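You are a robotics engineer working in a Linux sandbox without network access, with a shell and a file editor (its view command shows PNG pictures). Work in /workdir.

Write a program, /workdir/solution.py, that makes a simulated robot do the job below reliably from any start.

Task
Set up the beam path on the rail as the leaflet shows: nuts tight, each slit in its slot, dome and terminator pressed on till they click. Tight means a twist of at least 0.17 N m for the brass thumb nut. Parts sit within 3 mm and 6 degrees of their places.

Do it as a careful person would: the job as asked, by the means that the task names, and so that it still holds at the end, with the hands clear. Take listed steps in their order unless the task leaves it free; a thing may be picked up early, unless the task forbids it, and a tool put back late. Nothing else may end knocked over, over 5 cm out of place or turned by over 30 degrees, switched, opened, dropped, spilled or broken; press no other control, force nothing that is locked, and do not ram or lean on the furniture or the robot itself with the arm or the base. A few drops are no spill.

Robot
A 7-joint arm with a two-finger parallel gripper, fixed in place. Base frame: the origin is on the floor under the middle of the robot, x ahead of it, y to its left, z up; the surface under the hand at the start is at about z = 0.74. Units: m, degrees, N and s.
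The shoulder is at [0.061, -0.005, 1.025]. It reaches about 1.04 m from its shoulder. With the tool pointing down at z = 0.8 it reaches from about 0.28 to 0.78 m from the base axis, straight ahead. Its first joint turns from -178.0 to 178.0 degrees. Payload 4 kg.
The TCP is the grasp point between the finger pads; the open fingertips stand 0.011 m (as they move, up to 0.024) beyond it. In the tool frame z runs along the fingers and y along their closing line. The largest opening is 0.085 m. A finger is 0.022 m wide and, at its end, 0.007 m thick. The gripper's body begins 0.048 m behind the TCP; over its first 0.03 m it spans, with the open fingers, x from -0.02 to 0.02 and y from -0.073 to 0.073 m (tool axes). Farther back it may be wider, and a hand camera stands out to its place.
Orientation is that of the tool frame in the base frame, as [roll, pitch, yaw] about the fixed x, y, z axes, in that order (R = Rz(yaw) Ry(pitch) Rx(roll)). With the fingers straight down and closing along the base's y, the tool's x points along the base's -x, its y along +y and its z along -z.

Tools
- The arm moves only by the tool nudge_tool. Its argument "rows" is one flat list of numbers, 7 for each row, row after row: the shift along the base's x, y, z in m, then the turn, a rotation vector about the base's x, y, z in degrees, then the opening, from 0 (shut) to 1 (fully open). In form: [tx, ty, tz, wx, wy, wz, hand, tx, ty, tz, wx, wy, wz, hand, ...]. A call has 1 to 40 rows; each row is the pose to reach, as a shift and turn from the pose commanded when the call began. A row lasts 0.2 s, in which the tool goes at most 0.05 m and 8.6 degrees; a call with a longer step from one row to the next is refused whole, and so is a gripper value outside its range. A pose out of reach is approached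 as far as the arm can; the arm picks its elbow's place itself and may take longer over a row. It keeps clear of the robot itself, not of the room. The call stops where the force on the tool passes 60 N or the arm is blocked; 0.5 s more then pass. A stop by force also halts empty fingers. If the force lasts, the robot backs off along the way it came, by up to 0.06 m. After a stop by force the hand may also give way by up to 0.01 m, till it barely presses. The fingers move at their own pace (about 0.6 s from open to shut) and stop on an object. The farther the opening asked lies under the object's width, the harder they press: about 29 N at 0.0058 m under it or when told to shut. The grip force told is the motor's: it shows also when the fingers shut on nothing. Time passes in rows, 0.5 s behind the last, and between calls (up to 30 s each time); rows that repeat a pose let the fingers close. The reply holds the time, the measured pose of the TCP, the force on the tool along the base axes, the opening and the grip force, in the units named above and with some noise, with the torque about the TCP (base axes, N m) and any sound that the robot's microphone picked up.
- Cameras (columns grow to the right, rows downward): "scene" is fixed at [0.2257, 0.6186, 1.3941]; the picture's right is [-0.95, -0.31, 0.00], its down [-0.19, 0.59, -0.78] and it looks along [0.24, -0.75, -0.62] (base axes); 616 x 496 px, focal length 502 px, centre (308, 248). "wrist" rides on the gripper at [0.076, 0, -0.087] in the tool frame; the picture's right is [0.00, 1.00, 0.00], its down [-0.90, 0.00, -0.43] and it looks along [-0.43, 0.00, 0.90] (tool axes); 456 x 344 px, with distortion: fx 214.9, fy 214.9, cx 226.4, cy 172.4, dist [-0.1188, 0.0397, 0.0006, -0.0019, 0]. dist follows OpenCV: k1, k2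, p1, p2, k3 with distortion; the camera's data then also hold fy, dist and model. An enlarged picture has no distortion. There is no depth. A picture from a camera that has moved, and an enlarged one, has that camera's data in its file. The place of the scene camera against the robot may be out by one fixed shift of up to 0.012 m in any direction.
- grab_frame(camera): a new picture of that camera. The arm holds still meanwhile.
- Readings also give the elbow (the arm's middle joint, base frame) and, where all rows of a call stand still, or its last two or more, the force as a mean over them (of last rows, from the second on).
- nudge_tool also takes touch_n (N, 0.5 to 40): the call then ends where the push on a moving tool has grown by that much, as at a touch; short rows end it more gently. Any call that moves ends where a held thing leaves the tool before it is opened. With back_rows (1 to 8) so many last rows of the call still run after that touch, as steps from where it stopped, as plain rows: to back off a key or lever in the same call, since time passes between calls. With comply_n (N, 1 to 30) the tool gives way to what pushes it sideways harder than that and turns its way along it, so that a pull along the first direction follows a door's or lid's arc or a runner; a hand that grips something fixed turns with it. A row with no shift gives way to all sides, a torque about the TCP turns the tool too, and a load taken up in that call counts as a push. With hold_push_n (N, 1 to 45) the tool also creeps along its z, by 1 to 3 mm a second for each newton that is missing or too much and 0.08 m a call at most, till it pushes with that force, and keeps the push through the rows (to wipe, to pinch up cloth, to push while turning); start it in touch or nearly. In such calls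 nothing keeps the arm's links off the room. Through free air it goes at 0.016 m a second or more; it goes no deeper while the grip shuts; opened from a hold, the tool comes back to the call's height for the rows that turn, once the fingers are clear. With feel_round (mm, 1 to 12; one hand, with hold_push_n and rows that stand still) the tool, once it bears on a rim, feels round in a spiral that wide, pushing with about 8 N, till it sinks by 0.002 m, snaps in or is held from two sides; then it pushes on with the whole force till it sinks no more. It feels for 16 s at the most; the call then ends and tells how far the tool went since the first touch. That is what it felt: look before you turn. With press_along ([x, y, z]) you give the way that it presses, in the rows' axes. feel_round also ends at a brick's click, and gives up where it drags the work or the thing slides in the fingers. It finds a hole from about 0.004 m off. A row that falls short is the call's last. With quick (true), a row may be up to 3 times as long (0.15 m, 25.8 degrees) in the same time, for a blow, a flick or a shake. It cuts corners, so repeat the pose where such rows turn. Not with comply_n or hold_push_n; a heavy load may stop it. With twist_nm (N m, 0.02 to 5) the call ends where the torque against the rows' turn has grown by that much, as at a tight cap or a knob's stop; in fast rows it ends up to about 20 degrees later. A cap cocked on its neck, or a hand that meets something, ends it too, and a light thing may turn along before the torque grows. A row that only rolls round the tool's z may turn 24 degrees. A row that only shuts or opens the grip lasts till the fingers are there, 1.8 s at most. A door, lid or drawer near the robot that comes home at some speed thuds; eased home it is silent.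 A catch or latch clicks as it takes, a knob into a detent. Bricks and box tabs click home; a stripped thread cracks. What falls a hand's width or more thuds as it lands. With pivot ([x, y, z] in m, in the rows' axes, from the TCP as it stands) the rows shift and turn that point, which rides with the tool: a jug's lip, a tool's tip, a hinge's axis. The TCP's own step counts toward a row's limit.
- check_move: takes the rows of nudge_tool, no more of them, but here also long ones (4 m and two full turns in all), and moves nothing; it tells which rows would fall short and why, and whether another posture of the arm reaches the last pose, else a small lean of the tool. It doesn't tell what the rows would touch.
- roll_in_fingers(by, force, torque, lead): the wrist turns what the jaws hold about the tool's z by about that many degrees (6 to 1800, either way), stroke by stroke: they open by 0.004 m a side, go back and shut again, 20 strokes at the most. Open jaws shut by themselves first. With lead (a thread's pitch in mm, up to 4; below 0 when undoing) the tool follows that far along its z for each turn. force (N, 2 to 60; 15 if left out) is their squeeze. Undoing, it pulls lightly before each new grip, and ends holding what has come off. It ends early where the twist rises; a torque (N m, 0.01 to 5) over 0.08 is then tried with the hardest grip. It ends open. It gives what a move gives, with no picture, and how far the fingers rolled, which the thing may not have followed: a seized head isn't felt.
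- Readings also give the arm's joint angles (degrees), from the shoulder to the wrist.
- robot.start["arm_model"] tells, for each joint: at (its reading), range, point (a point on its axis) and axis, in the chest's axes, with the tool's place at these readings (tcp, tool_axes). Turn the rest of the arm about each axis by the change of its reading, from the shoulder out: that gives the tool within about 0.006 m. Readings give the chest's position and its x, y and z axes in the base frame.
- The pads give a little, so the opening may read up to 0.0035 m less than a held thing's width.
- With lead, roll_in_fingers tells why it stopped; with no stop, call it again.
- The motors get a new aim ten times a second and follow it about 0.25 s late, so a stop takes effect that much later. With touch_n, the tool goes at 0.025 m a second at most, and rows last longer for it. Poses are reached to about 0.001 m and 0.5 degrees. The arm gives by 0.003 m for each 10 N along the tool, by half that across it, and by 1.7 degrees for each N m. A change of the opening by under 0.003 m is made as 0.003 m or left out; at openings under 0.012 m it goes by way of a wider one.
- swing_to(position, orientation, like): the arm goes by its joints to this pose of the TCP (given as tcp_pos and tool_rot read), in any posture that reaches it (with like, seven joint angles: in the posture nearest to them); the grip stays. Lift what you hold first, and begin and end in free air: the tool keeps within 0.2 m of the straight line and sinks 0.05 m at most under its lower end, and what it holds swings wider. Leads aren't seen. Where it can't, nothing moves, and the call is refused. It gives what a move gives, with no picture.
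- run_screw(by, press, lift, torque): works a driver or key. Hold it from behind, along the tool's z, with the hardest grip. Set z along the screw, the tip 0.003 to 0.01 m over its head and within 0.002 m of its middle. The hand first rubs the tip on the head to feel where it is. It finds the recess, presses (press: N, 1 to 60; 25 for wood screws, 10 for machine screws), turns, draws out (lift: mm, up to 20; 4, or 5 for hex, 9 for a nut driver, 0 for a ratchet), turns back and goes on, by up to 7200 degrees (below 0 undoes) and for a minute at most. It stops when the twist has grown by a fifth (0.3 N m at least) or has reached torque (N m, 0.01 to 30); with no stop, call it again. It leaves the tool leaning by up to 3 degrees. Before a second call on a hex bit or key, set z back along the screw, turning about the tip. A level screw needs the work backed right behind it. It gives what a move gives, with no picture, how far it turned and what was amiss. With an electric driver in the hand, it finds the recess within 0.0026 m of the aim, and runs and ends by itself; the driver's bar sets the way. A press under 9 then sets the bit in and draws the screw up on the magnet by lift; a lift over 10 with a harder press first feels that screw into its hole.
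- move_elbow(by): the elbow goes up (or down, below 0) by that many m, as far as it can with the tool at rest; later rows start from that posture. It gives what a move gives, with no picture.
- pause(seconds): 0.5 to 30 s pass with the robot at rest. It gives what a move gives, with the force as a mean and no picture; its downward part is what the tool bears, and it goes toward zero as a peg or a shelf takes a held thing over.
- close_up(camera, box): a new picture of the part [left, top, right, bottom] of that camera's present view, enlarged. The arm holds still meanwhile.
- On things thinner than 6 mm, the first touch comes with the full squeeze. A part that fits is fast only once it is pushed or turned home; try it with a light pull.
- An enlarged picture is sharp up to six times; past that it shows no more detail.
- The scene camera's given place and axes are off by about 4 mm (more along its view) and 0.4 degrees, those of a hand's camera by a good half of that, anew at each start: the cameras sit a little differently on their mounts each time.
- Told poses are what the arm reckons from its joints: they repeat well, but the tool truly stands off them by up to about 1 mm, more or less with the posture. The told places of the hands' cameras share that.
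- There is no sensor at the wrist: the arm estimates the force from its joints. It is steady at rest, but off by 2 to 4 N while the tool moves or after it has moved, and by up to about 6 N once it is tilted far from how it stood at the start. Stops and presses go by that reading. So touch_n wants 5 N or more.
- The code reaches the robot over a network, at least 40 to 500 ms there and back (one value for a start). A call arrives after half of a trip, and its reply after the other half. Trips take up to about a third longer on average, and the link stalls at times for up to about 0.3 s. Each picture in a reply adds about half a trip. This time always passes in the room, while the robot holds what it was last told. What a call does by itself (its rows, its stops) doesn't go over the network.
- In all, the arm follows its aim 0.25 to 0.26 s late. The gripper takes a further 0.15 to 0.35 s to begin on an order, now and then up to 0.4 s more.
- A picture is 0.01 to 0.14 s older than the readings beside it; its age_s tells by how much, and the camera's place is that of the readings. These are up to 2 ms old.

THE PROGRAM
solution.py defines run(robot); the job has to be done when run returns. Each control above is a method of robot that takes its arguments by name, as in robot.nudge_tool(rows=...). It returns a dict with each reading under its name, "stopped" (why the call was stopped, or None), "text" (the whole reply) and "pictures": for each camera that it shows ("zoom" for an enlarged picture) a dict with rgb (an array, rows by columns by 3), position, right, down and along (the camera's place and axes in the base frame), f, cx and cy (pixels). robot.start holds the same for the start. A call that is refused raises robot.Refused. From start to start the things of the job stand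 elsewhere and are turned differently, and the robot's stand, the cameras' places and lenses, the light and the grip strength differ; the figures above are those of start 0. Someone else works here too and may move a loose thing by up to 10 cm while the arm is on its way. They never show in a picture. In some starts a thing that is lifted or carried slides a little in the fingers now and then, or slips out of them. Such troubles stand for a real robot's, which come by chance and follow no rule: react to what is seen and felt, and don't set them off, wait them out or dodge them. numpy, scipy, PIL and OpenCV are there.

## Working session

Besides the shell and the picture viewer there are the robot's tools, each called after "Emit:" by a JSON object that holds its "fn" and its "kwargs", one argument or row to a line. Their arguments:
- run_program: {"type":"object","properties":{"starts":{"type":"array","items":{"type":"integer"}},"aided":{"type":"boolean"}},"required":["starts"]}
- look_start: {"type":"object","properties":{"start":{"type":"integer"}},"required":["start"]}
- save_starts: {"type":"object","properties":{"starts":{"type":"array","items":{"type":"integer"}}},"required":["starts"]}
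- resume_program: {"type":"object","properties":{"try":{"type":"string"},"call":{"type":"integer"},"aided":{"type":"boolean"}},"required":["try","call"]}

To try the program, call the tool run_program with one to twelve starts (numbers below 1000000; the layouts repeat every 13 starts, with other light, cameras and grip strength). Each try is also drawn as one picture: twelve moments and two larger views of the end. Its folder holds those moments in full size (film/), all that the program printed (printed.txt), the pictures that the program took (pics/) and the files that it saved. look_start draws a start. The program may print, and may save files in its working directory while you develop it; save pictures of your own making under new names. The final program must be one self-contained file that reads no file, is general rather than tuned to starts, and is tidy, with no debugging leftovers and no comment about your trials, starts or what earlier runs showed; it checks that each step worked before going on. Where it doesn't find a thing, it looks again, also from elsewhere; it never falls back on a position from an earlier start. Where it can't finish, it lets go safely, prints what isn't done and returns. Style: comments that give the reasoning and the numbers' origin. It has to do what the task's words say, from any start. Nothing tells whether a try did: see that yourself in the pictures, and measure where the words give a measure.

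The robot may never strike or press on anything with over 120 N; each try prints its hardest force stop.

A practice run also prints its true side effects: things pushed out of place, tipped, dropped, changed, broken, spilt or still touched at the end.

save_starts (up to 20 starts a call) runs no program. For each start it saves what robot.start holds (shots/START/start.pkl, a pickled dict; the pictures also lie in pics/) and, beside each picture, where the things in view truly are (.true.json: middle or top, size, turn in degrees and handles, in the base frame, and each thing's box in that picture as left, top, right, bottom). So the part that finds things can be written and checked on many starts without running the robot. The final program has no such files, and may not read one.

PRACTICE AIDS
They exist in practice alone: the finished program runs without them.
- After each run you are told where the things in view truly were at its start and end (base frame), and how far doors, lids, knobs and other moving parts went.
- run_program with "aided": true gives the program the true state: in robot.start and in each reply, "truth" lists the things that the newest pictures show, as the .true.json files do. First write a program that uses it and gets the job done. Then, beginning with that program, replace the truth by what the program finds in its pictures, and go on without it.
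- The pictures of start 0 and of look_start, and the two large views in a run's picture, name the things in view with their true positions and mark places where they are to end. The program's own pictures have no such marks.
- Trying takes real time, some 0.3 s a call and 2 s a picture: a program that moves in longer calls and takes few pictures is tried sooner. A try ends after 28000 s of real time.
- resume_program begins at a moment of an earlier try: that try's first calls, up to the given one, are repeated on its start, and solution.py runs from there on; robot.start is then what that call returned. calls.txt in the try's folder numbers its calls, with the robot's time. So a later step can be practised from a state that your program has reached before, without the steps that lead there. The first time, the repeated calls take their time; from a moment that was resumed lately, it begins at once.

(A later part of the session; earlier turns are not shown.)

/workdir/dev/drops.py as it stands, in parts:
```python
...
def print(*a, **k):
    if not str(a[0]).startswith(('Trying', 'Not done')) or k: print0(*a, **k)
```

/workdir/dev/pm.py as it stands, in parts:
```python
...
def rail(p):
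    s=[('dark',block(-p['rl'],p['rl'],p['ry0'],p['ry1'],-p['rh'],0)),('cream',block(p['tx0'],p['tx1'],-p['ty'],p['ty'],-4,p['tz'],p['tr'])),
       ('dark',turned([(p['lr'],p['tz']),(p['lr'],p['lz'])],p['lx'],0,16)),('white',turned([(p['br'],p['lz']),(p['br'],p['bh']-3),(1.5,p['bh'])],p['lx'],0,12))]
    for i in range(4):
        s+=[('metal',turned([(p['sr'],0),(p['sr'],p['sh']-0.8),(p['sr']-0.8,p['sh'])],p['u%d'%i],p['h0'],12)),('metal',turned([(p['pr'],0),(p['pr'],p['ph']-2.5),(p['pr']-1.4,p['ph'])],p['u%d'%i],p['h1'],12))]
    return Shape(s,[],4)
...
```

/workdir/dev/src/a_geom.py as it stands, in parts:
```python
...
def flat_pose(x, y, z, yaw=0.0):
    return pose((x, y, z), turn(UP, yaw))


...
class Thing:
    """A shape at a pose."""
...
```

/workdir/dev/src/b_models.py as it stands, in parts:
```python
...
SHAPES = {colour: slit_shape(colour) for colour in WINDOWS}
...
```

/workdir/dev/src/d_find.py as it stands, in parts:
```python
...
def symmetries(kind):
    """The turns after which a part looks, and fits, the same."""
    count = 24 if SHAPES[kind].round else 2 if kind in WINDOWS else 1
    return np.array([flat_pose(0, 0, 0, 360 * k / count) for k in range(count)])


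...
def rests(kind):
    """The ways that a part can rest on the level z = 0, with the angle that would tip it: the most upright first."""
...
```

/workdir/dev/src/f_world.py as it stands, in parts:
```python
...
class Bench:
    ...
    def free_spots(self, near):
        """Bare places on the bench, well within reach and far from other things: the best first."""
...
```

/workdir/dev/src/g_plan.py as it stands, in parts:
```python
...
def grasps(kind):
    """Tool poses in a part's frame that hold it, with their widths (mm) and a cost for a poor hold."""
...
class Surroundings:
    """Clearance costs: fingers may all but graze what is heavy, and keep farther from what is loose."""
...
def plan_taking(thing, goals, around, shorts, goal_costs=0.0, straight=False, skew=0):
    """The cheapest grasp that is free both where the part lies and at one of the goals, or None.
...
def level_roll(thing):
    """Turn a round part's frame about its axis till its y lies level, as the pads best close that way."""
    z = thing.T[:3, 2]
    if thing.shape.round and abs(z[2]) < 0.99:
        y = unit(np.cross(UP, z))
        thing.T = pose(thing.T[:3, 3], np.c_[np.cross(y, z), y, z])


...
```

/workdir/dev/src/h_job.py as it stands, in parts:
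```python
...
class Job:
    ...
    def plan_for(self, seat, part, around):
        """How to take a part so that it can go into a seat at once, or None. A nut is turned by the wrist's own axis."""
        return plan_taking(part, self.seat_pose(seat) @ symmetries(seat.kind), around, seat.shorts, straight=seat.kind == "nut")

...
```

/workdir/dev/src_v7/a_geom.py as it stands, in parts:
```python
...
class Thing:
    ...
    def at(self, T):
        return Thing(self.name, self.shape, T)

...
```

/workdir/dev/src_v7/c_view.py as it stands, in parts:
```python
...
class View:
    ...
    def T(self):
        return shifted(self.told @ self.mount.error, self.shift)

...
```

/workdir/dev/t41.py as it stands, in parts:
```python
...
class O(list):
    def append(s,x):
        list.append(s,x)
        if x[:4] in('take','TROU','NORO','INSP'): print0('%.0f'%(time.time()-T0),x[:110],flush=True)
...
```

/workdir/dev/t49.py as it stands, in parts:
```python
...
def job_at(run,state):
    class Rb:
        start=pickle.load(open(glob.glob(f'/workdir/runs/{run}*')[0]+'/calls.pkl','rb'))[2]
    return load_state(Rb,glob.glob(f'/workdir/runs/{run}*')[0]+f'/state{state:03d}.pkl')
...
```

```bash
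cd /workdir && cat dev/src/f_world.py
```

```text
# ------------------------------------------------------------------ the wrist camera

class Eyes:
    """Takes pictures with the wrist camera, and finds places to take them from."""

    def __init__(self, arm):
        self.arm, self.mount = arm, Mount(2.3 * MM, 0.25)
        self.lens = arm.robot.start["pictures"]["wrist"]
        self.in_tool = inverse(arm.tool) @ camera_pose(self.lens)
        self.size = np.array(self.lens["rgb"].shape[1::-1])
        self.station, self.shift = arm.tool, np.zeros(3)

    def _view(self, picture):
        if max(apart(self.station, self.arm.tool)) > 0.5 or apart(self.station, self.arm.tool)[0] > 0.002:
            self.station, self.shift = self.arm.tool, np.zeros(3)
        return View(picture, self.mount, [hand_at(self.arm.tool, self.arm.opening, True)], self.shift)

    def wide(self):
        return self._view(self.arm.call("grab_frame", camera="wrist")["pictures"]["wrist"])

    def close(self, point, width, across=0.0, down=0.0):
        """An enlarged picture that is some metres wide at a point, shifted by across and down (m) from it."""
        q = apply(inverse(self.arm.tool @ self.in_tool @ self.mount.error), point) + [across, down, 0]
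        xy = q[:2] / max(q[2], 0.05)
        middle = xy / (1 + 0.11 * min(xy @ xy, 1)) * self.lens["f"] + [self.lens["cx"], self.lens["cy"]]    # barrel lens
        half = self.size / 2 * np.clip(width / np.linalg.norm(q) * self.lens["f"] / self.size[0], 1 / 6, 0.95)
        middle = np.clip(middle, half, self.size - half)
        box = np.r_[middle - half, middle + half].round(1).tolist()
        return self._view(self.arm.call("close_up", camera="wrist", box=box)["pictures"]["zoom"])

    def stations(self, point, distance, count, room, blinds):
        """Tool poses from which the camera sees a point steeply, clear of the fingers, and from different sides."""
        aim = self.in_tool[:3, :3] @ unit(np.array([0, -0.2, 1]))
        leans = [np.zeros(3)] + [turn(UP, a) @ [np.radians(t), 0, 0] for t in (14, 28) for a in range(0, 360, 45)]
        R = np.array([leaning(lean, yaw) for lean in leans for yaw in range(0, 360, 20)])
        tools = np.array([pose(point - r @ (self.in_tool[:3, 3] + distance * aim), r) for r in R])
        rays = R @ aim
        cost = strain(tools) + ((angle_between(rays, -UP) - 28) / 8) ** 2 + (angle_between(R[:, :, 2], -UP) / 30) ** 2
        chosen, crowding = [], angle_between(R[:, :, 0], self.arm.tool[:3, 0]) / 120
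        while len(chosen) < count and np.isfinite(cost.min()):
            k = np.argmin(cost + crowding)
            cost[k] = np.inf
            if (room.gap(hand_at(tools[k], WIDE_OPEN), 0.03) >= 0.03
                    and not hidden_by(blinds, point[None] + 0.015 * UP, apply(tools[k], self.in_tool[:3, 3]))[0]):
                crowding = crowding * bool(chosen) + (np.maximum(48 - angle_between(rays, rays[k]), 0) / 10) ** 2
                chosen.append(tools[k])
        return sorted(chosen, key=lambda tool: abs(wrist_roll(posture(tool)[0]) - self.arm.joints[6]))


def table_colour(views):
    """The colour of the commonest pale, even surface at the bench's height within the arm's reach."""
    ground = np.array([turn(UP, a) @ [r, 0, TABLE] for r in np.arange(0.35, 0.8, 0.02) for a in range(0, 360, 2)])
    colours = []
    for view in views:
        pixels = view.project(ground)
        pixels = pixels[view.inside(pixels, 30) & ~hidden_by(view.hand, ground, view.eye)]
        change = np.hypot(*(np.abs(sample(g, pixels)).mean(1) for g in view.gradient))
        colours.append(sample(cv2.blur(view.rgb, (3, 3)), pixels)[change < 2.5])
    colours = np.vstack(colours).astype(float)
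    colour = np.median(colours[colours.sum(1) > 0.72 * np.percentile(colours.sum(1), 95)], 0)     # the floor is about half as bright
    for _ in range(3):
        colour = np.median(colours[np.abs(colours / colour - 1).max(1) < 0.12], 0)
    return colour


# ------------------------------------------------------------------ what lies where

# In the order in which they are looked for: what is found first can't be mistaken for what follows.
LARGE = {"teal": 1, "silver": 1, "detector": 1, "stage": 1, "screen": 1}
SMALL = {"red": 1, "blue": 1, "green": 1, "purple": 1, "orange": 2, "powder": 1, "dome": 1, "yellow": 1, "nut": 4,
         "terminator": 1, "white": 1}
# Likeness: a right pose scores over 0.43 from close by; a right part in a wrong pose, 0.2 to 0.4.
SURE, LIKELY, POSSIBLE = 0.43, 0.36, 0.22
# The likeness that tells these from chance fits when seen from high up. The parts on the dark mat hide half of its colour.
LANDMARKS = {"rail": 0.46, "tray": 0.38, "mat": 0.22, "leaflet": 0.42}


class Bench:
    """What is known of the things on the bench, and the ways to look at them."""

    def __init__(self, arm):
        self.arm, self.eyes = arm, Eyes(arm)
        self.rail = self.tray = self.mat = self.bare_table = None
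        self.furniture, self.loose, self.mounted, self.last_seen = [], [], [], {}
        self.failed_grasps, self.phantoms = [], []      # tool poses; parts that were seen but not felt
        self.rail_support = 0.42                        # a right fit shows 0.5 to 0.95 of the rail's edges
        self.unsought = set()                           # the kinds that may have gone astray since the last search

    def things(self, *but):
        return [t for t in [self.rail, self.tray, self.mat] + self.mounted + self.loose if t not in but]

    def room(self, *but):
        return Room(self.things(*but) + self.furniture)

    def in_the_open(self, points):
        """Which points lie in no furniture, give or take its margin. The leaflet's drawings look much like the parts."""
        return np.min([np.ones(len(points))] + [thing.distance(points) for thing in self.furniture], 0) > -0.008

    def missing(self, kind):
        held = [self.arm.held] if self.arm.held else []
        return {**LARGE, **SMALL}[kind] - sum(t.name == kind for t in self.loose + self.mounted + held)

    def forget(self, thing):
        self.last_seen[thing.name] = thing
        self.unsought.add(thing.name)
        for group in (self.loose, self.mounted):
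            if thing in group:
                group.remove(thing)

    def last_poses(self, kind):
        return [self.last_seen[kind].T] if kind in self.last_seen else []

    def overview(self):
        """Sweep the camera high over the bench and find the large things; if one is missed, sweep back between the first stops."""
        arm, views = self.arm, []
        arm.start_afresh()
        for widest, share in ((90, 1), (105, 0.7)):
            for azimuth in np.arange(widest, -widest - 1, -30) * math.copysign(1, arm.tool[1, 3]):
                arm.line(lookout(azimuth), 0.04)
                arm.raise_elbow()
                views.append(self.eyes.wide())
            self.eyes.mount.table_colour = table_colour(views)
            maps, found = Maps(views, (-0.6, -1.05), (1.1, 1.05), 6 * MM), []
            table = ndimage.median_filter(maps.get("table", 0), 3) > 55
            # The bench top is its bare patches with the gaps between them closed; the floor beside it is as dark as the rail.
            maps.allowed = ndimage.distance_transform_edt(ndimage.distance_transform_edt(~table) * maps.step < 0.16) * maps.step > 0.16
            for kind in LANDMARKS:
                found.append(find_upright(kind, maps, views, [TABLE + RAIL_HEIGHT * MM * (kind == "rail")], found)[0])
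            log("overview", [(t.name, round(t.likeness, 2), t.T[:2, 3], round(heading(t.T[:3, 0]))) for t in found])  # dev
            if all(t.likeness > share * LANDMARKS[t.name] for t in found):
                self.rail, self.tray, self.mat, leaflet = found
                self.furniture = [Thing("easel", SHAPES["easel"], leaflet.T)]
                self.furniture += [Thing(kind, SHAPES[kind], self.tray.T) for kind in ("cart", "basket")]
                self.bare_table = np.dstack([maps.ground, ndimage.distance_transform_edt(table) * maps.step])[::3, ::3].reshape(-1, 4)
                return views
        raise Trouble("the rail, the two trays and the leaflet were not all found")

    def survey(self):
        """Find everything, and how the camera truly sits on the hand."""
        views = self.overview()
        places = sorted([(self.tray.centre, 0.22), (self.mat.centre, 0.17)], key=lambda p: np.linalg.norm(p[0] - self.arm.tool[:3, 3]))
        scans = [self.scan(*place) for place in places]
        views += scans[0] + scans[1]
        # Known to lie flat on the bench, these three fix the camera's height as well.
        for reaches in ((5, 4, 3, 2), (1.4, 1, 0.7, 0.5)):
            fit([Tether(t, (8, 8, 0.05), (0.03, 0.03, 2)) for t in self.things()], views, reaches, mounts=[self.eyes.mount])
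        log("mount", mm(self.eyes.mount.error[:3, 3]), np.degrees(to_twist(self.eyes.mount.error)[3:]))  # dev
        for (centre, half), scan in sorted(zip(places, scans), key=lambda pair: pair[0][1]):
            self.take_stock(scan, centre, half + 0.05, SMALL if half > 0.2 else LARGE)
        self.settle_doubts([t for t in self.loose if t.name in SMALL], POSSIBLE)

    def scan(self, centre, half, points=()):
        """Enlarged pictures of a square of the bench, or only of some points in it, from three sides."""
        def tiles(size):                    # 35 mm of overlap: every part shows whole, or nearly, in one
            count = math.ceil((2 * half - 0.035) / (size - 0.035))
            return (np.arange(count) - (count - 1) / 2) * min(size - 0.035, 2 * half / count)

        width, views, room = min(0.24, 3 * half), [], self.room()
        for tool in self.eyes.stations(centre, 0.36 if half > 0.08 else 0.26, 3, room, self.furniture + [self.rail]):
            try:
                self.arm.travel(tool, room, WIDE_OPEN)
            except Trouble:
                log("no way to a station")  # dev
                continue
            views += ([self.eyes.close(point, 0.2) for point in points]
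                      or [self.eyes.close(centre, width, across, down) for across in tiles(width) for down in tiles(0.754 * width)])
        if len(by_station(views)) < 2:
            raise Trouble("a place on the bench can't be seen from two sides")
        return views

    def confirm(self, thing, views, give=(1.5, 1.5, 0.4)):
        """Refit a thing that should still rest where it was, and tell whether it does."""
        trial, others = thing.at(thing.T), neighbours_of(thing, self.things())
        refit(Tether(trial, give if len(views) == 1 else 1.5, (1.5, 1.5, 3)), views, others)
        score = likeness(trial, views, others)
        log("confirm", thing.name, "was", thing.likeness, "now", score, "moved", mm(trial.centre - thing.centre), apart(trial.T, thing.T)[1])  # dev
        snap("confirm %s %.2f" % (thing.name, score), views[0], [trial], others)  # dev
        if score > 0.75 * min(thing.likeness, SURE):
            thing.T = trial.T
            return True
        return False

    def newly_covered(self, maps):
        """Up to two places where something unknown and large now hides bench top that was bare."""
        level = round(0.02 / maps.step)
        points = maps.ground.reshape(-1, 3) + level * maps.step * UP
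        bare = self.bare_table[KDTree(self.bare_table[:, :2]).query(points[:, :2])[1], 3] > 0.01
        bare &= np.min([t.distance(points) for t in self.room().things], 0) > 0.012
        covered = (np.float32(maps.get("clear", level)) - maps.get("table", level)) * bare.reshape(maps.allowed.shape)
        covered, spots = ndimage.gaussian_filter(covered, 0.012 / maps.step).ravel(), []
        while covered.max() > 30 and len(spots) < 2:        # percent
            spots.append(points[covered.argmax()])
            log("  covered", covered.max(), spots[-1])  # dev
            covered *= np.linalg.norm(points - spots[-1], axis=1) > 0.06
        return spots

    def take_stock(self, views, centre, half, kinds):
        """Check the parts known to lie in a scanned square, and look in it for the missing ones."""
        def shown(thing):
            return [v for v in closest_views(views, thing.centre, thing.shape.radius) if v.shows(thing.centre, 0.01)]

        def unclaimed(thing, rivals):
            return all(self.in_the_open(apply(thing.T, thing.shape.feelers))) and all(
                np.linalg.norm(thing.centre - t.centre) > (0.011 if t.name == thing.name else 0.005) for t in self.loose + self.mounted + rivals)

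        def rating(thing):                  # the less of a thing shows, the more easily it fits by chance
            return thing.likeness * min(shares_shown(thing, views).sum() / 1.6, 1) ** 0.5 * unclaimed(thing, [])

        @functools.cache
        def by_outline(kind):
            return [find_by_outline(kind, maps, views, self.things(), self.newly_covered(maps) if kind in LARGE else [], rating)]

        def candidates(kind):
            if kind in LARGE:
                return by_outline(kind)
            found, sure, spare = [], [], 5 if kind in ("white", "terminator") else 2        # their colours are common ones
            for spot in itertools.islice(votes.peaks(MARK.get(kind, kind), self.things() + self.furniture[:1]), 14):
                if len(sure) == self.missing(kind) or len(found) - len(sure) > spare:
                    break
                if all(t.distance(spot[None])[0] > 0.006 for t in sure + self.things() if t.name == kind):
                    thing = best_pose(kind, spot, views, self.things() + sure, self.last_poses(kind))
                    found += [thing] * unclaimed(thing, sure)
                    sure = [t for t in found if t.likeness > SURE + 0.05]
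            return found

        def accept(found, least):
            log("  candidates", [(t.name, round(t.likeness, 2)) for t in found]) if found else None  # dev
            for thing in sorted(found, key=lambda t: -t.likeness):
                thing.likeness = likeness(thing, closest_views(views, thing.centre, 0.03), self.things())
                if self.missing(thing.name) and thing.likeness > least and unclaimed(thing, self.phantoms * (thing.likeness < SURE)):
                    self.loose.append(thing)
                    new.append(thing)

        for thing in list(self.loose):
            if len(shown(thing)) >= 2 and not self.confirm(thing, shown(thing)):
                self.forget(thing)
        low, high = np.r_[centre[:2] - half, TABLE + 0.003], np.r_[centre[:2] + half, TABLE + 0.11]
        maps, votes, new = Maps(views, low, high, 2.5 * MM), Votes(views, low, high), []
        maps.allowed = self.in_the_open(maps.ground.reshape(-1, 3)).reshape(maps.allowed.shape)
        # What is sure comes first. It then masks its own colours and excuses what it hides, and the rest compete.
        for kind in filter(self.missing, kinds):
            accept(candidates(kind), SURE + 0.05)
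        for kind in filter(self.missing, kinds):        # its colour may be turned away, or lost against what it lies on
            accept(by_outline(kind), SURE + 0.05)
        accept([thing for kind in filter(self.missing, kinds) for thing in candidates(kind)], POSSIBLE)
        for thing in new:
            near, others = closest_views(views, thing.centre, 0.03) or views, neighbours_of(thing, self.things())
            fit([Tether(thing, 1, 3)], near, (0.7, 0.45), others)
            thing.likeness = likeness(thing, near, others)
            if sum(shares_shown(thing, views) > 0.7) < 2:
                thing.likeness = min(thing.likeness, SURE - 0.05)       # what only one side shows may fit by chance
            log("found", thing.name, thing.likeness, thing.centre, "tilt", round(angle_between(thing.T[:3, 2], UP)))  # dev
            snap("found %s %.2f" % (thing.name, thing.likeness), near[0], [thing], self.things())  # dev
        return new

    def inspect(self, thing, anew=True):
        """Look at a part from close by, and work out its pose anew: at once, or if it is not as thought."""
        centre = thing.centre
        views = self.scan(centre, thing.shape.radius + 0.012)
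        if anew:
            self.forget(thing)
        return self.take_stock(views, centre, thing.shape.radius + 0.03, [thing.name])

    def reconsider(self, thing, least):
        """Inspect a part, and drop it as a chance fit if it then stays under a likeness or can't be seen from close by.
        Gives what was dropped."""
        last_seen, poor = dict(self.last_seen), [thing]
        with contextlib.suppress(Trouble):
            poor = [t for t in self.inspect(thing) if t.likeness < least]
        self.loose = [t for t in self.loose if t not in poor]
        self.last_seen.update(last_seen)
        return poor

    def settle_doubts(self, finds, least):
        for thing in finds:
            if thing in self.loose and thing.likeness < SURE:
                self.reconsider(thing, least)

    def hunt(self, kind, most=None):
        """Look for a missing part in at most so many places: round where it was last seen, then ever farther off,
        and last of all there once more, content with a poorer likeness. Tells whether it was found."""
        start = self.last_seen.get(kind, self.mat if kind in LARGE else self.tray).centre
        spots = self.bare_table[(self.bare_table[:, 3] > 0.02) & (np.hypot(*self.bare_table[:, :2].T) < 0.9), :3]
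        spots, places = np.vstack([start, self.rail.centre, self.tray.centre, self.mat.centre, spots]), []
        while len(spots):
            places.append((spots[np.linalg.norm(spots - start, axis=1).argmin()], 0.15, LIKELY))
            spots = spots[np.linalg.norm((spots - places[-1][0])[:, :2], axis=1) > 0.16]
        places.insert(3, (start, 0.07, LIKELY))
        wanted = self.missing(kind)
        for centre, half, least in (places + [(start, 0.15, POSSIBLE)])[:most]:
            log("hunt", kind, centre)  # dev
            centre = np.r_[centre[:2], TABLE + 0.03]
            with contextlib.suppress(Trouble):
                self.settle_doubts(self.take_stock(self.scan(centre, half), centre, half + 0.04, {**LARGE, **SMALL}), least)
            if self.missing(kind) < wanted:
                return True
        return False

    def catch_up(self):
        """Look nearby for whatever has gone astray, even if it isn't needed yet: it may lie in the way."""
        for kind in filter(self.missing, sorted(self.unsought)):
            self.hunt(kind, 4)
        self.unsought.clear()

    def on_rail(self, thing):
        return bool(np.all(np.abs(self.rail.local(thing.centre) - self.rail.shape.centre)[:2] < (self.rail.shape.high - self.rail.shape.centre)[:2]))

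    def free_spots(self, near):
        """Bare places on the bench, well within reach and far from other things: the best first."""
        spots = self.bare_table[(self.bare_table[:, 3] > 0.045) & (np.abs(np.hypot(*self.bare_table[:, :2].T) - 0.53) < 0.17), :3]
        clear = np.min([t.distance(spots + 0.01 * UP) for t in self.room().things], 0)
        cost = np.maximum(0.1 - clear, 0) / 0.01 + np.linalg.norm(spots - near, axis=1) / 0.1 + np.abs(np.hypot(*spots[:, :2].T) - 0.53) / 0.05
        while len(spots):
            spot = spots[cost.argmin()]
            yield spot
            far = np.linalg.norm(spots - spot, axis=1) > 0.1
            spots, cost = spots[far], cost[far]

    def assembly(self):
        """The rail and all that is mounted on it, as one thing."""
        return Thing("rail", Shape.joined([(t.shape, inverse(self.rail.T) @ t.T) for t in [self.rail] + self.mounted]), self.rail.T)

    def refit_rail(self, views, others=(), give=1.2):
        """Fit the assembly, and tell whether it was within some times the give (mm) of where it should be."""
        whole, others = self.assembly(), self.things(self.rail, *self.mounted) + list(others)
        # It lies flat on the bench; the room in height and tilt is for the arm's told pose, which errs with the posture.
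        whole.T = flat_pose(*whole.T[:2, 3], TABLE + RAIL_HEIGHT * MM, heading(whole.T[:3, 0]))
        refit(Tether(whole, (give, give, 0.5), (0.12, 0.12, give / 3)), views, others, 900, give)
        # Its long sides would fit just as well after a shift along them.
        support = min(edge_support(whole, views, others, 0.5 * MM, way)[0] for way in (None, whole.T[:3, 0]))
        log("rail support", support, "moved", mm(whole.centre - apply(self.rail.T, whole.shape.centre)), apart(whole.T, self.rail.T)[1])  # dev
        if support > self.rail_support:
            self.move_rail(whole.T)
        return support > self.rail_support

    def find_rail(self):
        """Find the rail again after it was shifted."""
        centre, whole = self.rail.centre, self.assembly()
        views = self.scan(centre, 0.24)
        maps = Maps(views, centre[:2] - 0.2, centre[:2] + 0.2, 4 * MM)
        found = find_upright("rail", maps, views, [self.rail.T[2, 3]], self.loose, model=whole.shape)[0]
        log("find rail", found.likeness, mm(found.centre - whole.centre))  # dev
        if found.likeness > POSSIBLE:
            self.move_rail(found.T)
        self.refit_rail(views)
        if np.linalg.norm(self.rail.centre - centre) < 3 * MM:      # a false alarm: this camera shows fewer edges
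            self.rail_support *= 0.75

    def move_rail(self, T):
        change = T @ inverse(self.rail.T)
        for thing in [self.rail] + self.mounted:
            thing.T = change @ thing.T
```

```bash
cd /workdir && cat dev/src/b_models.py; grep -n "def rests" -A40 dev/src/d_find.py; cat dev/t49.py dev/t69.py dev/off.py
```

```text
# ------------------------------------------------------------------ the hand

def fingertip(opening):
    """How far (mm) the tips stand beyond the TCP: they swing on 57.5 mm links, 11 mm when open."""
    return 11.0 + math.sqrt(57.5 ** 2 - (opening / 2 - 5.5) ** 2) - 44.0


@functools.cache
def hand_shape(opening, in_sight=False):
    """The gripper, its camera and the wrist in the tool frame, at an opening in whole mm; or only what the camera sees of them."""
    h, tip = opening / 2, fingertip(opening)
    links = [  # half width, outline (y, z): pad, its backing, knuckle, inner link, outer link
        (11.0, [(h, tip), (h + 7, tip), (h + 7, tip - 38), (h, tip - 38)]),
        (9.0, [(h + 7, tip - 9), (h + 14, tip - 12), (h + 14, tip - 40), (h + 7, tip - 40)]),
        (13.5, [(h + 1, tip - 37), (h + 14, tip - 34), (h + 31, tip - 45), (h + 30, tip - 56), (h + 2, tip - 49)]),
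        (19.5, [(h + 2, tip - 42), (h + 9, tip - 38), (h + 14, tip - 46), (19, -80), (8, -76)]),
        (19.5, [(h + 19, tip - 50), (h + 27, tip - 45), (h + 32, tip - 51), (60 + h / 4, -86), (56, -96), (28, -88)])]
    solids = [[(x, side * y, z) for x in (-half, half) for y, z in outline]
              for side in (1, -1) for half, outline in links]
    solids.append(turned([(36, -62), (44, -80), (44, -140)], sides=12) * [0.88, 1, 1])     # the body
    if not in_sight:                        # the camera, its plug, its bracket and the wrist
        solids += [block(62, 96, -15, 15, -125, -91), block(-58, -36, -22, 22, -135, -83),
                   block(30, 75, -47, 47, -185, -146), turned([(41, -140), (48, -350)], sides=12)]
    return Shape([("dark", corners) for corners in solids], spacing=12)


def hand_at(tool, opening, in_sight=False):
    return Thing("hand", hand_shape(int(round(opening)), in_sight), tool)


# ------------------------------------------------------------------ the job's parts
# All sizes are in mm, measured by fitting these models to close pictures from several sides.
# On the rail and its carriers x runs from the tube to the detector, and y from the studs to the pins.

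TABLE = 0.740
STUD_Y, PIN_Y, FOOT = -58.4, 31.1, 8.0
STATIONS = {"silver": -103.1, "stage": -5.8, "teal": 91.6, "detector": 181.6}
SLOTS = (-33.6, -8.5, 15.0, 38.7)           # of the silver holder; the teal one is its mirror image
SOCKET_Y, LAMP_X, RAIL_HEIGHT = 48.1, -192.8, 19.5
WINDOWS = {"orange": 14.0, "red": 0.6, "yellow": 8.0, "blue": 1.0, "green": 6.0, "white": 12.0, "purple": 10.0}


def slit_shape(colour):
    """A steel plate with a dark window, under a coloured cap. The orange cassettes are thicker."""
    plate, cap = (7.95, 8.0) if colour == "orange" else (2.0, 4.5)
    half = WINDOWS[colour] / 2
    window = [[(side * plate, y, 16 + z) for y, z in ((-10, -half), (10, -half), (10, half), (-10, half))] for side in (1, -1)]
    return Shape([(colour, block(-cap, cap, -15, 15, 32.1, 46, 1.3)), ("grey", block(-plate, plate, -14.8, 14.8, 0.2, 32.1))],
                 patches=[("dark" if half > 1 else "grey", w, (side, 0, 0)) for w, side in zip(window, (1, -1))])


def carrier_shape(colour, solids, lines, hollows, foot_end=40.0):
    holes = [(circle(3.7, FOOT, 0, y, 12), UP, 0.0) for y in (STUD_Y, PIN_Y)]
    return Shape([(colour, block(-13, 13, -70, foot_end, 0, FOOT))] + solids, holes + lines, 3.0, hollows=hollows)


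def holder_shape(colour, mirror):
    lines, hollows = [], []
    for k, x in enumerate(np.multiply(SLOTS, mirror)):
        half = 3.7 if k else 9.8
        lines += mouth(oblong(x, 0, half, 16.9, 48), oblong(x, 0, half - 1.2, 15.7, 46.8))
        hollows.append(block(x - half, x + half, -16.9, 16.9, FOOT, 52))
    return carrier_shape(colour, [(colour, block(-48, 48, -22, 22, FOOT, 48))], lines, hollows)


def stage_shape():
    solids = [("bright", turned([(23.7, 19.5), (23.7, 29)], sides=32)), ("bright", turned([(9, FOOT), (9, 19.5)], sides=8)),
              ("bright", block(-8.8, 8.8, SOCKET_Y - 8.8, SOCKET_Y + 8.8, FOOT, 27))]
    lines = (mouth(circle(20.1, 29, sides=32), circle(18.6, 27.5, sides=32))
             + mouth(oblong(0, SOCKET_Y, 6.9, 6.9, 27), oblong(0, SOCKET_Y, 5.9, 5.9, 26)))
    hollows = [turned([(20.1, 22), (20.1, 33)]), block(-6.9, 6.9, SOCKET_Y - 6.9, SOCKET_Y + 6.9, FOOT, 31)]
    return carrier_shape("bright", solids, lines, hollows, foot_end=57.5)


def detector_shape():
    solids = [("grey", block(-20.5, 20, -23, 23, FOOT, 62, 3)), ("grey", block(20, 25.8, -20, 20, 16, 58)),
              ("grey", turned([(7.9, 62), (7.9, 70)]))]
    return carrier_shape("bright", solids, mouth(circle(5.4, 70), circle(4.4, 69)), [turned([(5.4, 60), (5.4, 74)])])


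def rail_shape():
    """Its origin lies in the top face, under the beam."""
    solids = [("slate", block(-217.5, 217.5, -80, 44.5, -16, 0)), ("cream", block(-216.2, -169.8, -30, 30, -4, 70, 5)),
              ("brass", turned([(11, 0), (11, 3), (7, 8)], sides=12)[:, ::-1] + [-170, 0, 35]),
              ("dark", turned([(8.4, 70), (8.4, 76.5), (7, 78)], LAMP_X, 0, 16)),
              ("grey", turned([(4, 78), (4, 83), (1.5, 86)], LAMP_X, 0, 12))]
    for x in STATIONS.values():
        solids += [("grey", turned([(2.7, 0), (2.7, 16), (2, 16.6)], x, STUD_Y, 12)),
                   ("grey", turned([(2.9, 0), (2.9, 7.7), (1.5, 10.2)], x, PIN_Y, 12))]
    return Shape(solids, spacing=4.0)


def tray_shape():
    """The cream tray: two racks, four pegs for the nuts and a ring for the terminator."""
    solids = [("cream", block(-109.8, 109.8, -99.4, 99.4, 0, 8)), ("grey", turned([(8, 8), (8, 15.8)], -30.3, -55.2, 16))]
    solids += [("grey", turned([(2.3, 8), (2.3, 16.7)], -76.2, y, 10)) for y in (-74.3, -24.6, 25.1, 74.8)]
    lines, hollows = [(circle(4.8, 15.8, -30.3, -55.2, 12), UP, 0.0)], [turned([(4.8, 8), (4.8, 20)], -30.3, -55.2, 12)]
    for x in (26.6, 82.6):
        solids.append(("grey", block(x - 20.9, x + 20.9, -76, 76, 8, 24.5)))
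        for y, half in ((59.7, 2.6), (19.9, 8.7), (-19.9, 2.6), (-59.7, 2.6)):
            lines.append((oblong(x, y, 15.7, half, 24.5), UP, 0.0))
            hollows.append(block(x - 15.7, x + 15.7, y - half, y + half, 10, 28))
    return Shape(solids, lines, 3.0, hollows=hollows)


def leaflet_shape():
    """The sheet leans back by 29 degrees. Its drawings of the rail tell it from other pale things."""
    R = turn((0, 1, 0), 29.2)
    drawings = [("dark", [(-74, 26), (-197, 26), (-197, 61), (-74, 61)])]
    for colour, y, z in (("dark", 197, 211), ("grey", 62, 208), ("grey", -74, 211), ("grey", 197, 28), ("dark", 62, 39)):
        drawings.append((colour, [(y, z), (y - 116, z - 19), (y - 124, z + 4), (y - 18, z + 22)]))
    return Shape([("bright", block(0, 2, -210.6, 210.6, 0, 303.5) @ R.T)], spacing=8,
                 patches=[(colour, np.c_[np.zeros(4), corners] @ R.T, -R[:, 0]) for colour, corners in drawings])


SHAPES = {colour: slit_shape(colour) for colour in WINDOWS}
SHAPES.update(
    silver=holder_shape("bright", 1), teal=holder_shape("teal", -1), stage=stage_shape(), detector=detector_shape(),
    rail=rail_shape(), tray=tray_shape(),
    screen=Shape([("dark", block(-5, 5, -5, 5, 0, 50, 0.8)), ("brass", block(-1.4, 1.4, -62, -5, 33, 49))], spacing=2.0),
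    nut=Shape([("brass", turned([(12.4, 5.1), (12.4, 15)], sides=32)), ("brass", turned([(7.3, 0), (7.3, 5.1)]))],
              patches=[("bore", circle(4.2, 15, sides=12), UP), ("bore", circle(4.2, 0, sides=12), -UP)],
              hollows=[turned([(3.5, -3), (3.5, 18)], sides=12)], round_about_z=True),
    powder=Shape([("grey", turned([(17.5, 0), (17.5, 14)], sides=36))], patches=[("pink", circle(11.6, 14), UP)],
                 round_about_z=True),
    dome=Shape([("amber", turned([(12.4, 0), (12.4, 15.3), (11, 20.9), (6.3, 23.6), (0.5, 24.4)], sides=32))],
               [(circle(9, 0), -UP, 0.0)], hollows=[turned([(9, -3), (9, 20)])], round_about_z=True),
    terminator=Shape([("dark", turned([(7, 6.7), (7.6, 7.3), (7.6, 24), (5.8, 25.8)])),
                      ("brass", turned([(3.2, 0), (3.9, 0.7), (3.9, 6.7)], sides=16))], spacing=1.2, round_about_z=True))

# Things to keep clear of. The cart stands in the bench's notch and the basket at its far end; both
# are drawn in the frame of the cream tray, which is fixed to the bench.
SHAPES.update(
    leaflet=leaflet_shape(),
    mat=Shape([("navy", block(-148.8, 148.8, -90.3, 90.3, 0, 8)), ("grey", block(49, 65, -20, -4, 8, 24))], spacing=6,
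              patches=[("bright", oblong(-141, 0, 6, 50, 8), UP)], hollows=[block(50, 64, -19, -5, 8, 28)]),
    easel=Shape([("white", [(x, y, z) for y in (-222, 222) for x, z in ((-5, 0), (143, 280), (175, 280), (260, 0))])], spacing=8),
    cart=Shape([("grey", turned([(14, -30), (14, 160)], 150, -91, 12)), ("grey", block(150, 600, -560, -91, -30, 125))], spacing=8),
    basket=Shape([("white", block(257, 553, 587, 819, 0, 95))], spacing=8))

384:def rests(kind):
385-    """The ways that a part can rest on the level z = 0, with the angle that would tip it: the most upright first."""
386-    shape, found = SHAPES[kind], {}
387-    weights = [ConvexHull(corners).volume for _, corners in shape.solids]
388-    middle = np.average([(corners.min(0) + corners.max(0)) / 2 for _, corners in shape.solids], 0, weights)
389-    for plane in np.unique(ConvexHull(shape.corners).equations.round(5), axis=0):
390-        R = rotation_between(plane[:3], -UP)
391-        corners = (shape.corners - middle) @ R.T
392-        height = -corners[:, 2].min()
393-        face = corners[corners[:, 2] < 0.05 * MM - height, :2]
394-        margin = -ConvexHull(face, qhull_options="QJ").equations[:, 2].max() if len(face) > 2 else 0
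395-        way = tuple(np.round([plane[2]] if shape.round else [plane[2], *np.abs(plane[:2])] if kind in WINDOWS else plane[:3], 1))
396-        if margin > 0.04 * height and way not in found:
397-            found[way] = pose(height * UP - R @ middle, R), np.degrees(np.arctan2(margin, height))
398-    return sorted(found.values(), key=lambda rest: -rest[0][2, 2])
exec(open('/workdir/dev/off.py').read())
def job_at(run,state):
    class Rb:
        start=pickle.load(open(glob.glob(f'/workdir/runs/{run}*')[0]+'/calls.pkl','rb'))[2]
    return load_state(Rb,glob.glob(f'/workdir/runs/{run}*')[0]+f'/state{state:03d}.pkl')
def kept(run):
    f=open(glob.glob(f'/workdir/runs/{run}*')[0]+'/keep.pkl','rb');out=[]
    while True:
        try: out.append(pickle.load(f))
        except EOFError: return out
if __name__=='__main__':
    job=job_at('020_start57',481);b=job.bench;seat=job.seats[-1];b.loose=[]
    for k in kept('020_start57'):
        if k['call'] in(488,500,536):
            for T in(k['start'],k['fitted']):
                held=Thing('terminator',SHAPES['terminator'],T);goals=job.seat_pose(seat)@symmetries('terminator');tools=goals@inverse(T)
                aw=awkwardness(tools[None],np.array([k['opening']]))[0];around=Surroundings(b,held)
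                print(k['call'],[(i,round(aw[i],1),round(around.firm.gap(hand_at(tools[i],k['opening']),.005)/MM,1),round(around.firm.gap(hand_at(tools[i],k['opening']+6),.005)/MM,1)) for i in np.argsort(aw)[:7]].__repr__().replace('np.float64','').replace('np.int64',''))
__name__='x';exec(open('/workdir/dev/t49.py').read())
import cProfile,pstats,signal
run='023_start10';kind='powder'
for st in sorted(int(f[-7:-4]) for f in glob.glob(f'/workdir/runs/{run}*/state*.pkl')):
    job=job_at(run,st);seat=next(s for s in job.seats if s.part is None)
    if seat.kind==kind: break
b=job.bench;b.loose=[t for t in b.loose if t.name!=kind];print([(r[2,:3],t) for r,t in rests(kind)],len(grasps(kind)[0]))
spot=next(b.free_spots(b.rail.centre));print(spot)
for yaw in (0,45,90):
    t=Thing(kind,SHAPES[kind],flat_pose(*spot,yaw)@rests(kind)[1][0]);level_roll(t);t0=time.time();p=job.plan_for(seat,t,Surroundings(b,t));print(yaw,p and p.cost,time.time()-t0)
def al(*a): raise KeyboardInterrupt
signal.signal(signal.SIGALRM,al);signal.alarm(100);pr=cProfile.Profile();pr.enable()
try:
    k=job.parking(t);print(k['goals'].shape,np.unique(k['goal_costs'].round(1)));print(plan_taking(t,around=Surroundings(b,t),**k).cost)
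except KeyboardInterrupt: pass
pr.disable();pstats.Stats(pr).sort_stats('cumtime').print_stats(12)
# offline helpers: exec the sources and dev hooks
import sys,glob,json,os,pickle,time
for _f in sorted(glob.glob('/workdir/dev/src/*.py'))+['/workdir/dev/dev.py']: exec(compile(open(_f).read(),_f,'exec'))
os.makedirs('/tmp/off',exist_ok=True);_LOG['dir']='/tmp/off'
def calls(run):
    out=[];f=open(glob.glob(f'/workdir/runs/{run}*')[0]+'/calls.pkl','rb')
    while True:
        try: out.append(pickle.load(f))
        except EOFError: return out
class Replay:
    class Refused(Exception): pass
    class End(BaseException): pass
    def __init__(s,run,at=0):
        s.c=calls(run);s.start=s.c[0][2];s.k=at
    def __getattr__(s,name):
        def call(**a):
            s.k+=1
            if s.k>=len(s.c): raise s.End('end of record')
            n,b,r=s.c[s.k]
            if n!=name: raise s.End(f'call {s.k}: recorded {n}, asked {name}')
            if isinstance(r,str): raise s.Refused(r)
            _LOG['calls']+=1
            return r
        return call
def views_of(run,mount=None,kinds=('grab_frame','close_up')):
    rb=Replay(run);arm=Arm(rb);eyes=Eyes(arm);V=[]
    if mount: eyes.mount=mount
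    for k,(n,a,r) in enumerate(rb.c[1:],1):
        if isinstance(r,str): continue
        if 'tcp_pos' in r: arm._read(r)
        if n in kinds:
            v=eyes._view(list(r['pictures'].values())[0]);v.k=k;v.tool=arm.tool;V.append(v)
    return V,eyes
NAMES={'orange foil':'orange','red div':'red','yellow beam':'yellow','blue guard':'blue','green rec':'green','white beta':'white','purple att':'purple','pink powder':'powder','brass thumb':'nut',
       'silver slit':'silver','sample stage':'stage','teal slit':'teal','strip det':'detector','brass scatter':'screen','alignment rail':'rail'}
def truth(L):
    """(kind, centre, yaw, tilt) of what the true files list for a layout"""
    out=[]
    for f in sorted(glob.glob(f'/workdir/shots/{L%13}/pics/*true.json')+glob.glob(f'/workdir/shots/{L%13+13}/pics/*true.json')):
        d=json.load(open(f));d=d if isinstance(d,list) else d.get('things',d)
        for t in d:
            k=[v for n,v in NAMES.items() if t['name'].startswith(n)]
            if k and 'centre' in t and not any(o[0]==k[0] and np.linalg.norm(o[1]-t['centre'])<0.004 for o in out): out.append((k[0],np.array(t['centre']),t.get('yaw',0),t.get('tilt',0)))
    return out
def pack(views):
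    ids=[id(v.shift) for v in views]
    return [dict(rgb=v.rgb,f=v.f,cx=v.c[0]+.5,cy=v.c[1]+.5,position=v.told[:3,3],right=v.told[:3,0],down=v.told[:3,1],along=v.told[:3,2],station=ids.index(id(v.shift)),shift=v.shift,hand=v.hand[0].T) for v in views]
def unpack(pics,mount):
    sh={};return [View(p,mount,[hand_at(p['hand'],85,True)],sh.setdefault(p['station'],p['shift'].copy())) for p in pics]
def load_bench(name):
    d=pickle.load(open(f'/workdir/dev/bench/{name}.pkl','rb'));m=Mount(2.3*MM,.25);m.error,m.table_colour=d['mount']
    return d['L'],unpack(d['small'],m),unpack(d['large'],m),[Thing(n,SHAPES[n],T) for n,T in d['fixed']]
BENCH=sorted(os.path.basename(f)[:-4] for f in glob.glob('/workdir/dev/bench/*.pkl'))
```

```bash
cd /workdir && export OMP_NUM_THREADS=1 OPENBLAS_NUM_THREADS=1 && cat > dev/t70.py <<'E'
# which rests can be reached from which, and onward costs
__name__='x';exec(open('/workdir/dev/t49.py').read())
run,kinds=sys.argv[1],sys.argv[2].split(',')
states=sorted(int(f[-7:-4]) for f in glob.glob(f'/workdir/runs/{run}*/state*.pkl'))
for kind in kinds:
    for st in states:
        job=job_at(run,st);seat=next(s for s in job.seats if s.part is None)
        if seat.kind==kind: break
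    b=job.bench;b.loose=[t for t in b.loose if t.name!=kind]
    spots=list(itertools.islice(b.free_spots(b.rail.centre),2));print(kind,np.round(spots,2),len(grasps(kind)[0]))
    R=rests(kind);copies=symmetries(kind)
    for i,(rest,tip) in enumerate(R):
        t=Thing(kind,SHAPES[kind],flat_pose(*spots[0],20)@rest);level_roll(t);around=Surroundings(b,t);row=[]
        for j,(r2,_) in enumerate(R):
            goals=[]
            for yaw in range(0,360,30):
                p=t.at(flat_pose(*spots[0],yaw)@r2);level_roll(p);goals+=list(p.T@copies)
            pl=plan_taking(t,np.array(goals),around,(0,1.5));row.append(pl and round(float(pl.cost),1))
        on=[]
        for yaw in range(0,360,60):
            p=t.at(flat_pose(*spots[0],yaw)@rest);level_roll(p);pl=job.plan_for(seat,p,around);on.append(pl and round(float(pl.cost),1))
        print(' ',rest[2,:3].round(2),round(tip),row,'onward',on,flush=True)
E
timeout 550 python3 dev/t70.py 023_start10 nut,red,screen
```

```text
nut [[ 0.34 -0.19  0.74]
 [ 0.35 -0.08  0.74]] 1230
  [0. 0. 1.] 39 [2.7, 3.9, 12.2, None] onward [2.5, 2.5, 2.5, 2.5, 2.5, 2.5]
  [0.71 0.07 0.71] 4 [4.2, 3.1, 4.3, None] onward [None, 4.7, 4.7, None, 4.7, None]
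  [1.  0.1 0. ] 6 [12.3, 4.6, 3.8, None] onward [None, None, None, None, None, None]
  [-0. -0. -1.] 64 [None, None, None, 5.2] onward [None, None, None, None, None, None]
red [[ 0.34 -0.19  0.74]
 [ 0.35 -0.08  0.74]] 6037
  [0. 0. 1.] 4 [1.4, 7.5, 6.7, None] onward [1.6, 1.6, 1.6, 1.6, 1.6, 1.6]
  [1.   0.   0.08] 57 [None, 3.4, None, None] onward [None, 8.9, 8.9, 10.1, 8.9, None]
  [-0.    1.    0.01] 11 [7.9, None, 3.3, None] onward [None, None, None, None, None, None]
  [-0. -0. -1.] 10 [None, None, 10.9, 2.5] onward [None, None, None, None, None, None]
screen [[ 0.34 -0.24  0.74]
 [ 0.34 -0.13  0.74]] 15866
  [0.   0.5  0.87] 8 [2.5, None, None, 11.7, None] onward [4.8, 7.8, 3.8, 3.0, 4.1, 2.7]
  [-0. -1.  0.] 14 [None, 4.0, None, None, None] onward [None, None, None, None, None, None]
  [1.   0.06 0.  ] 59 [10.9, None, 6.8, None, None] onward [None, None, None, None, None, None]
  [-1.    0.06  0.  ] 59 [12.9, None, None, 6.9, None] onward [None, None, None, None, None, None]
  [-0.    0.02 -1.  ] 11 [None, None, None, 13.6, 3.4] onward [None, None, None, None, None, None]
```

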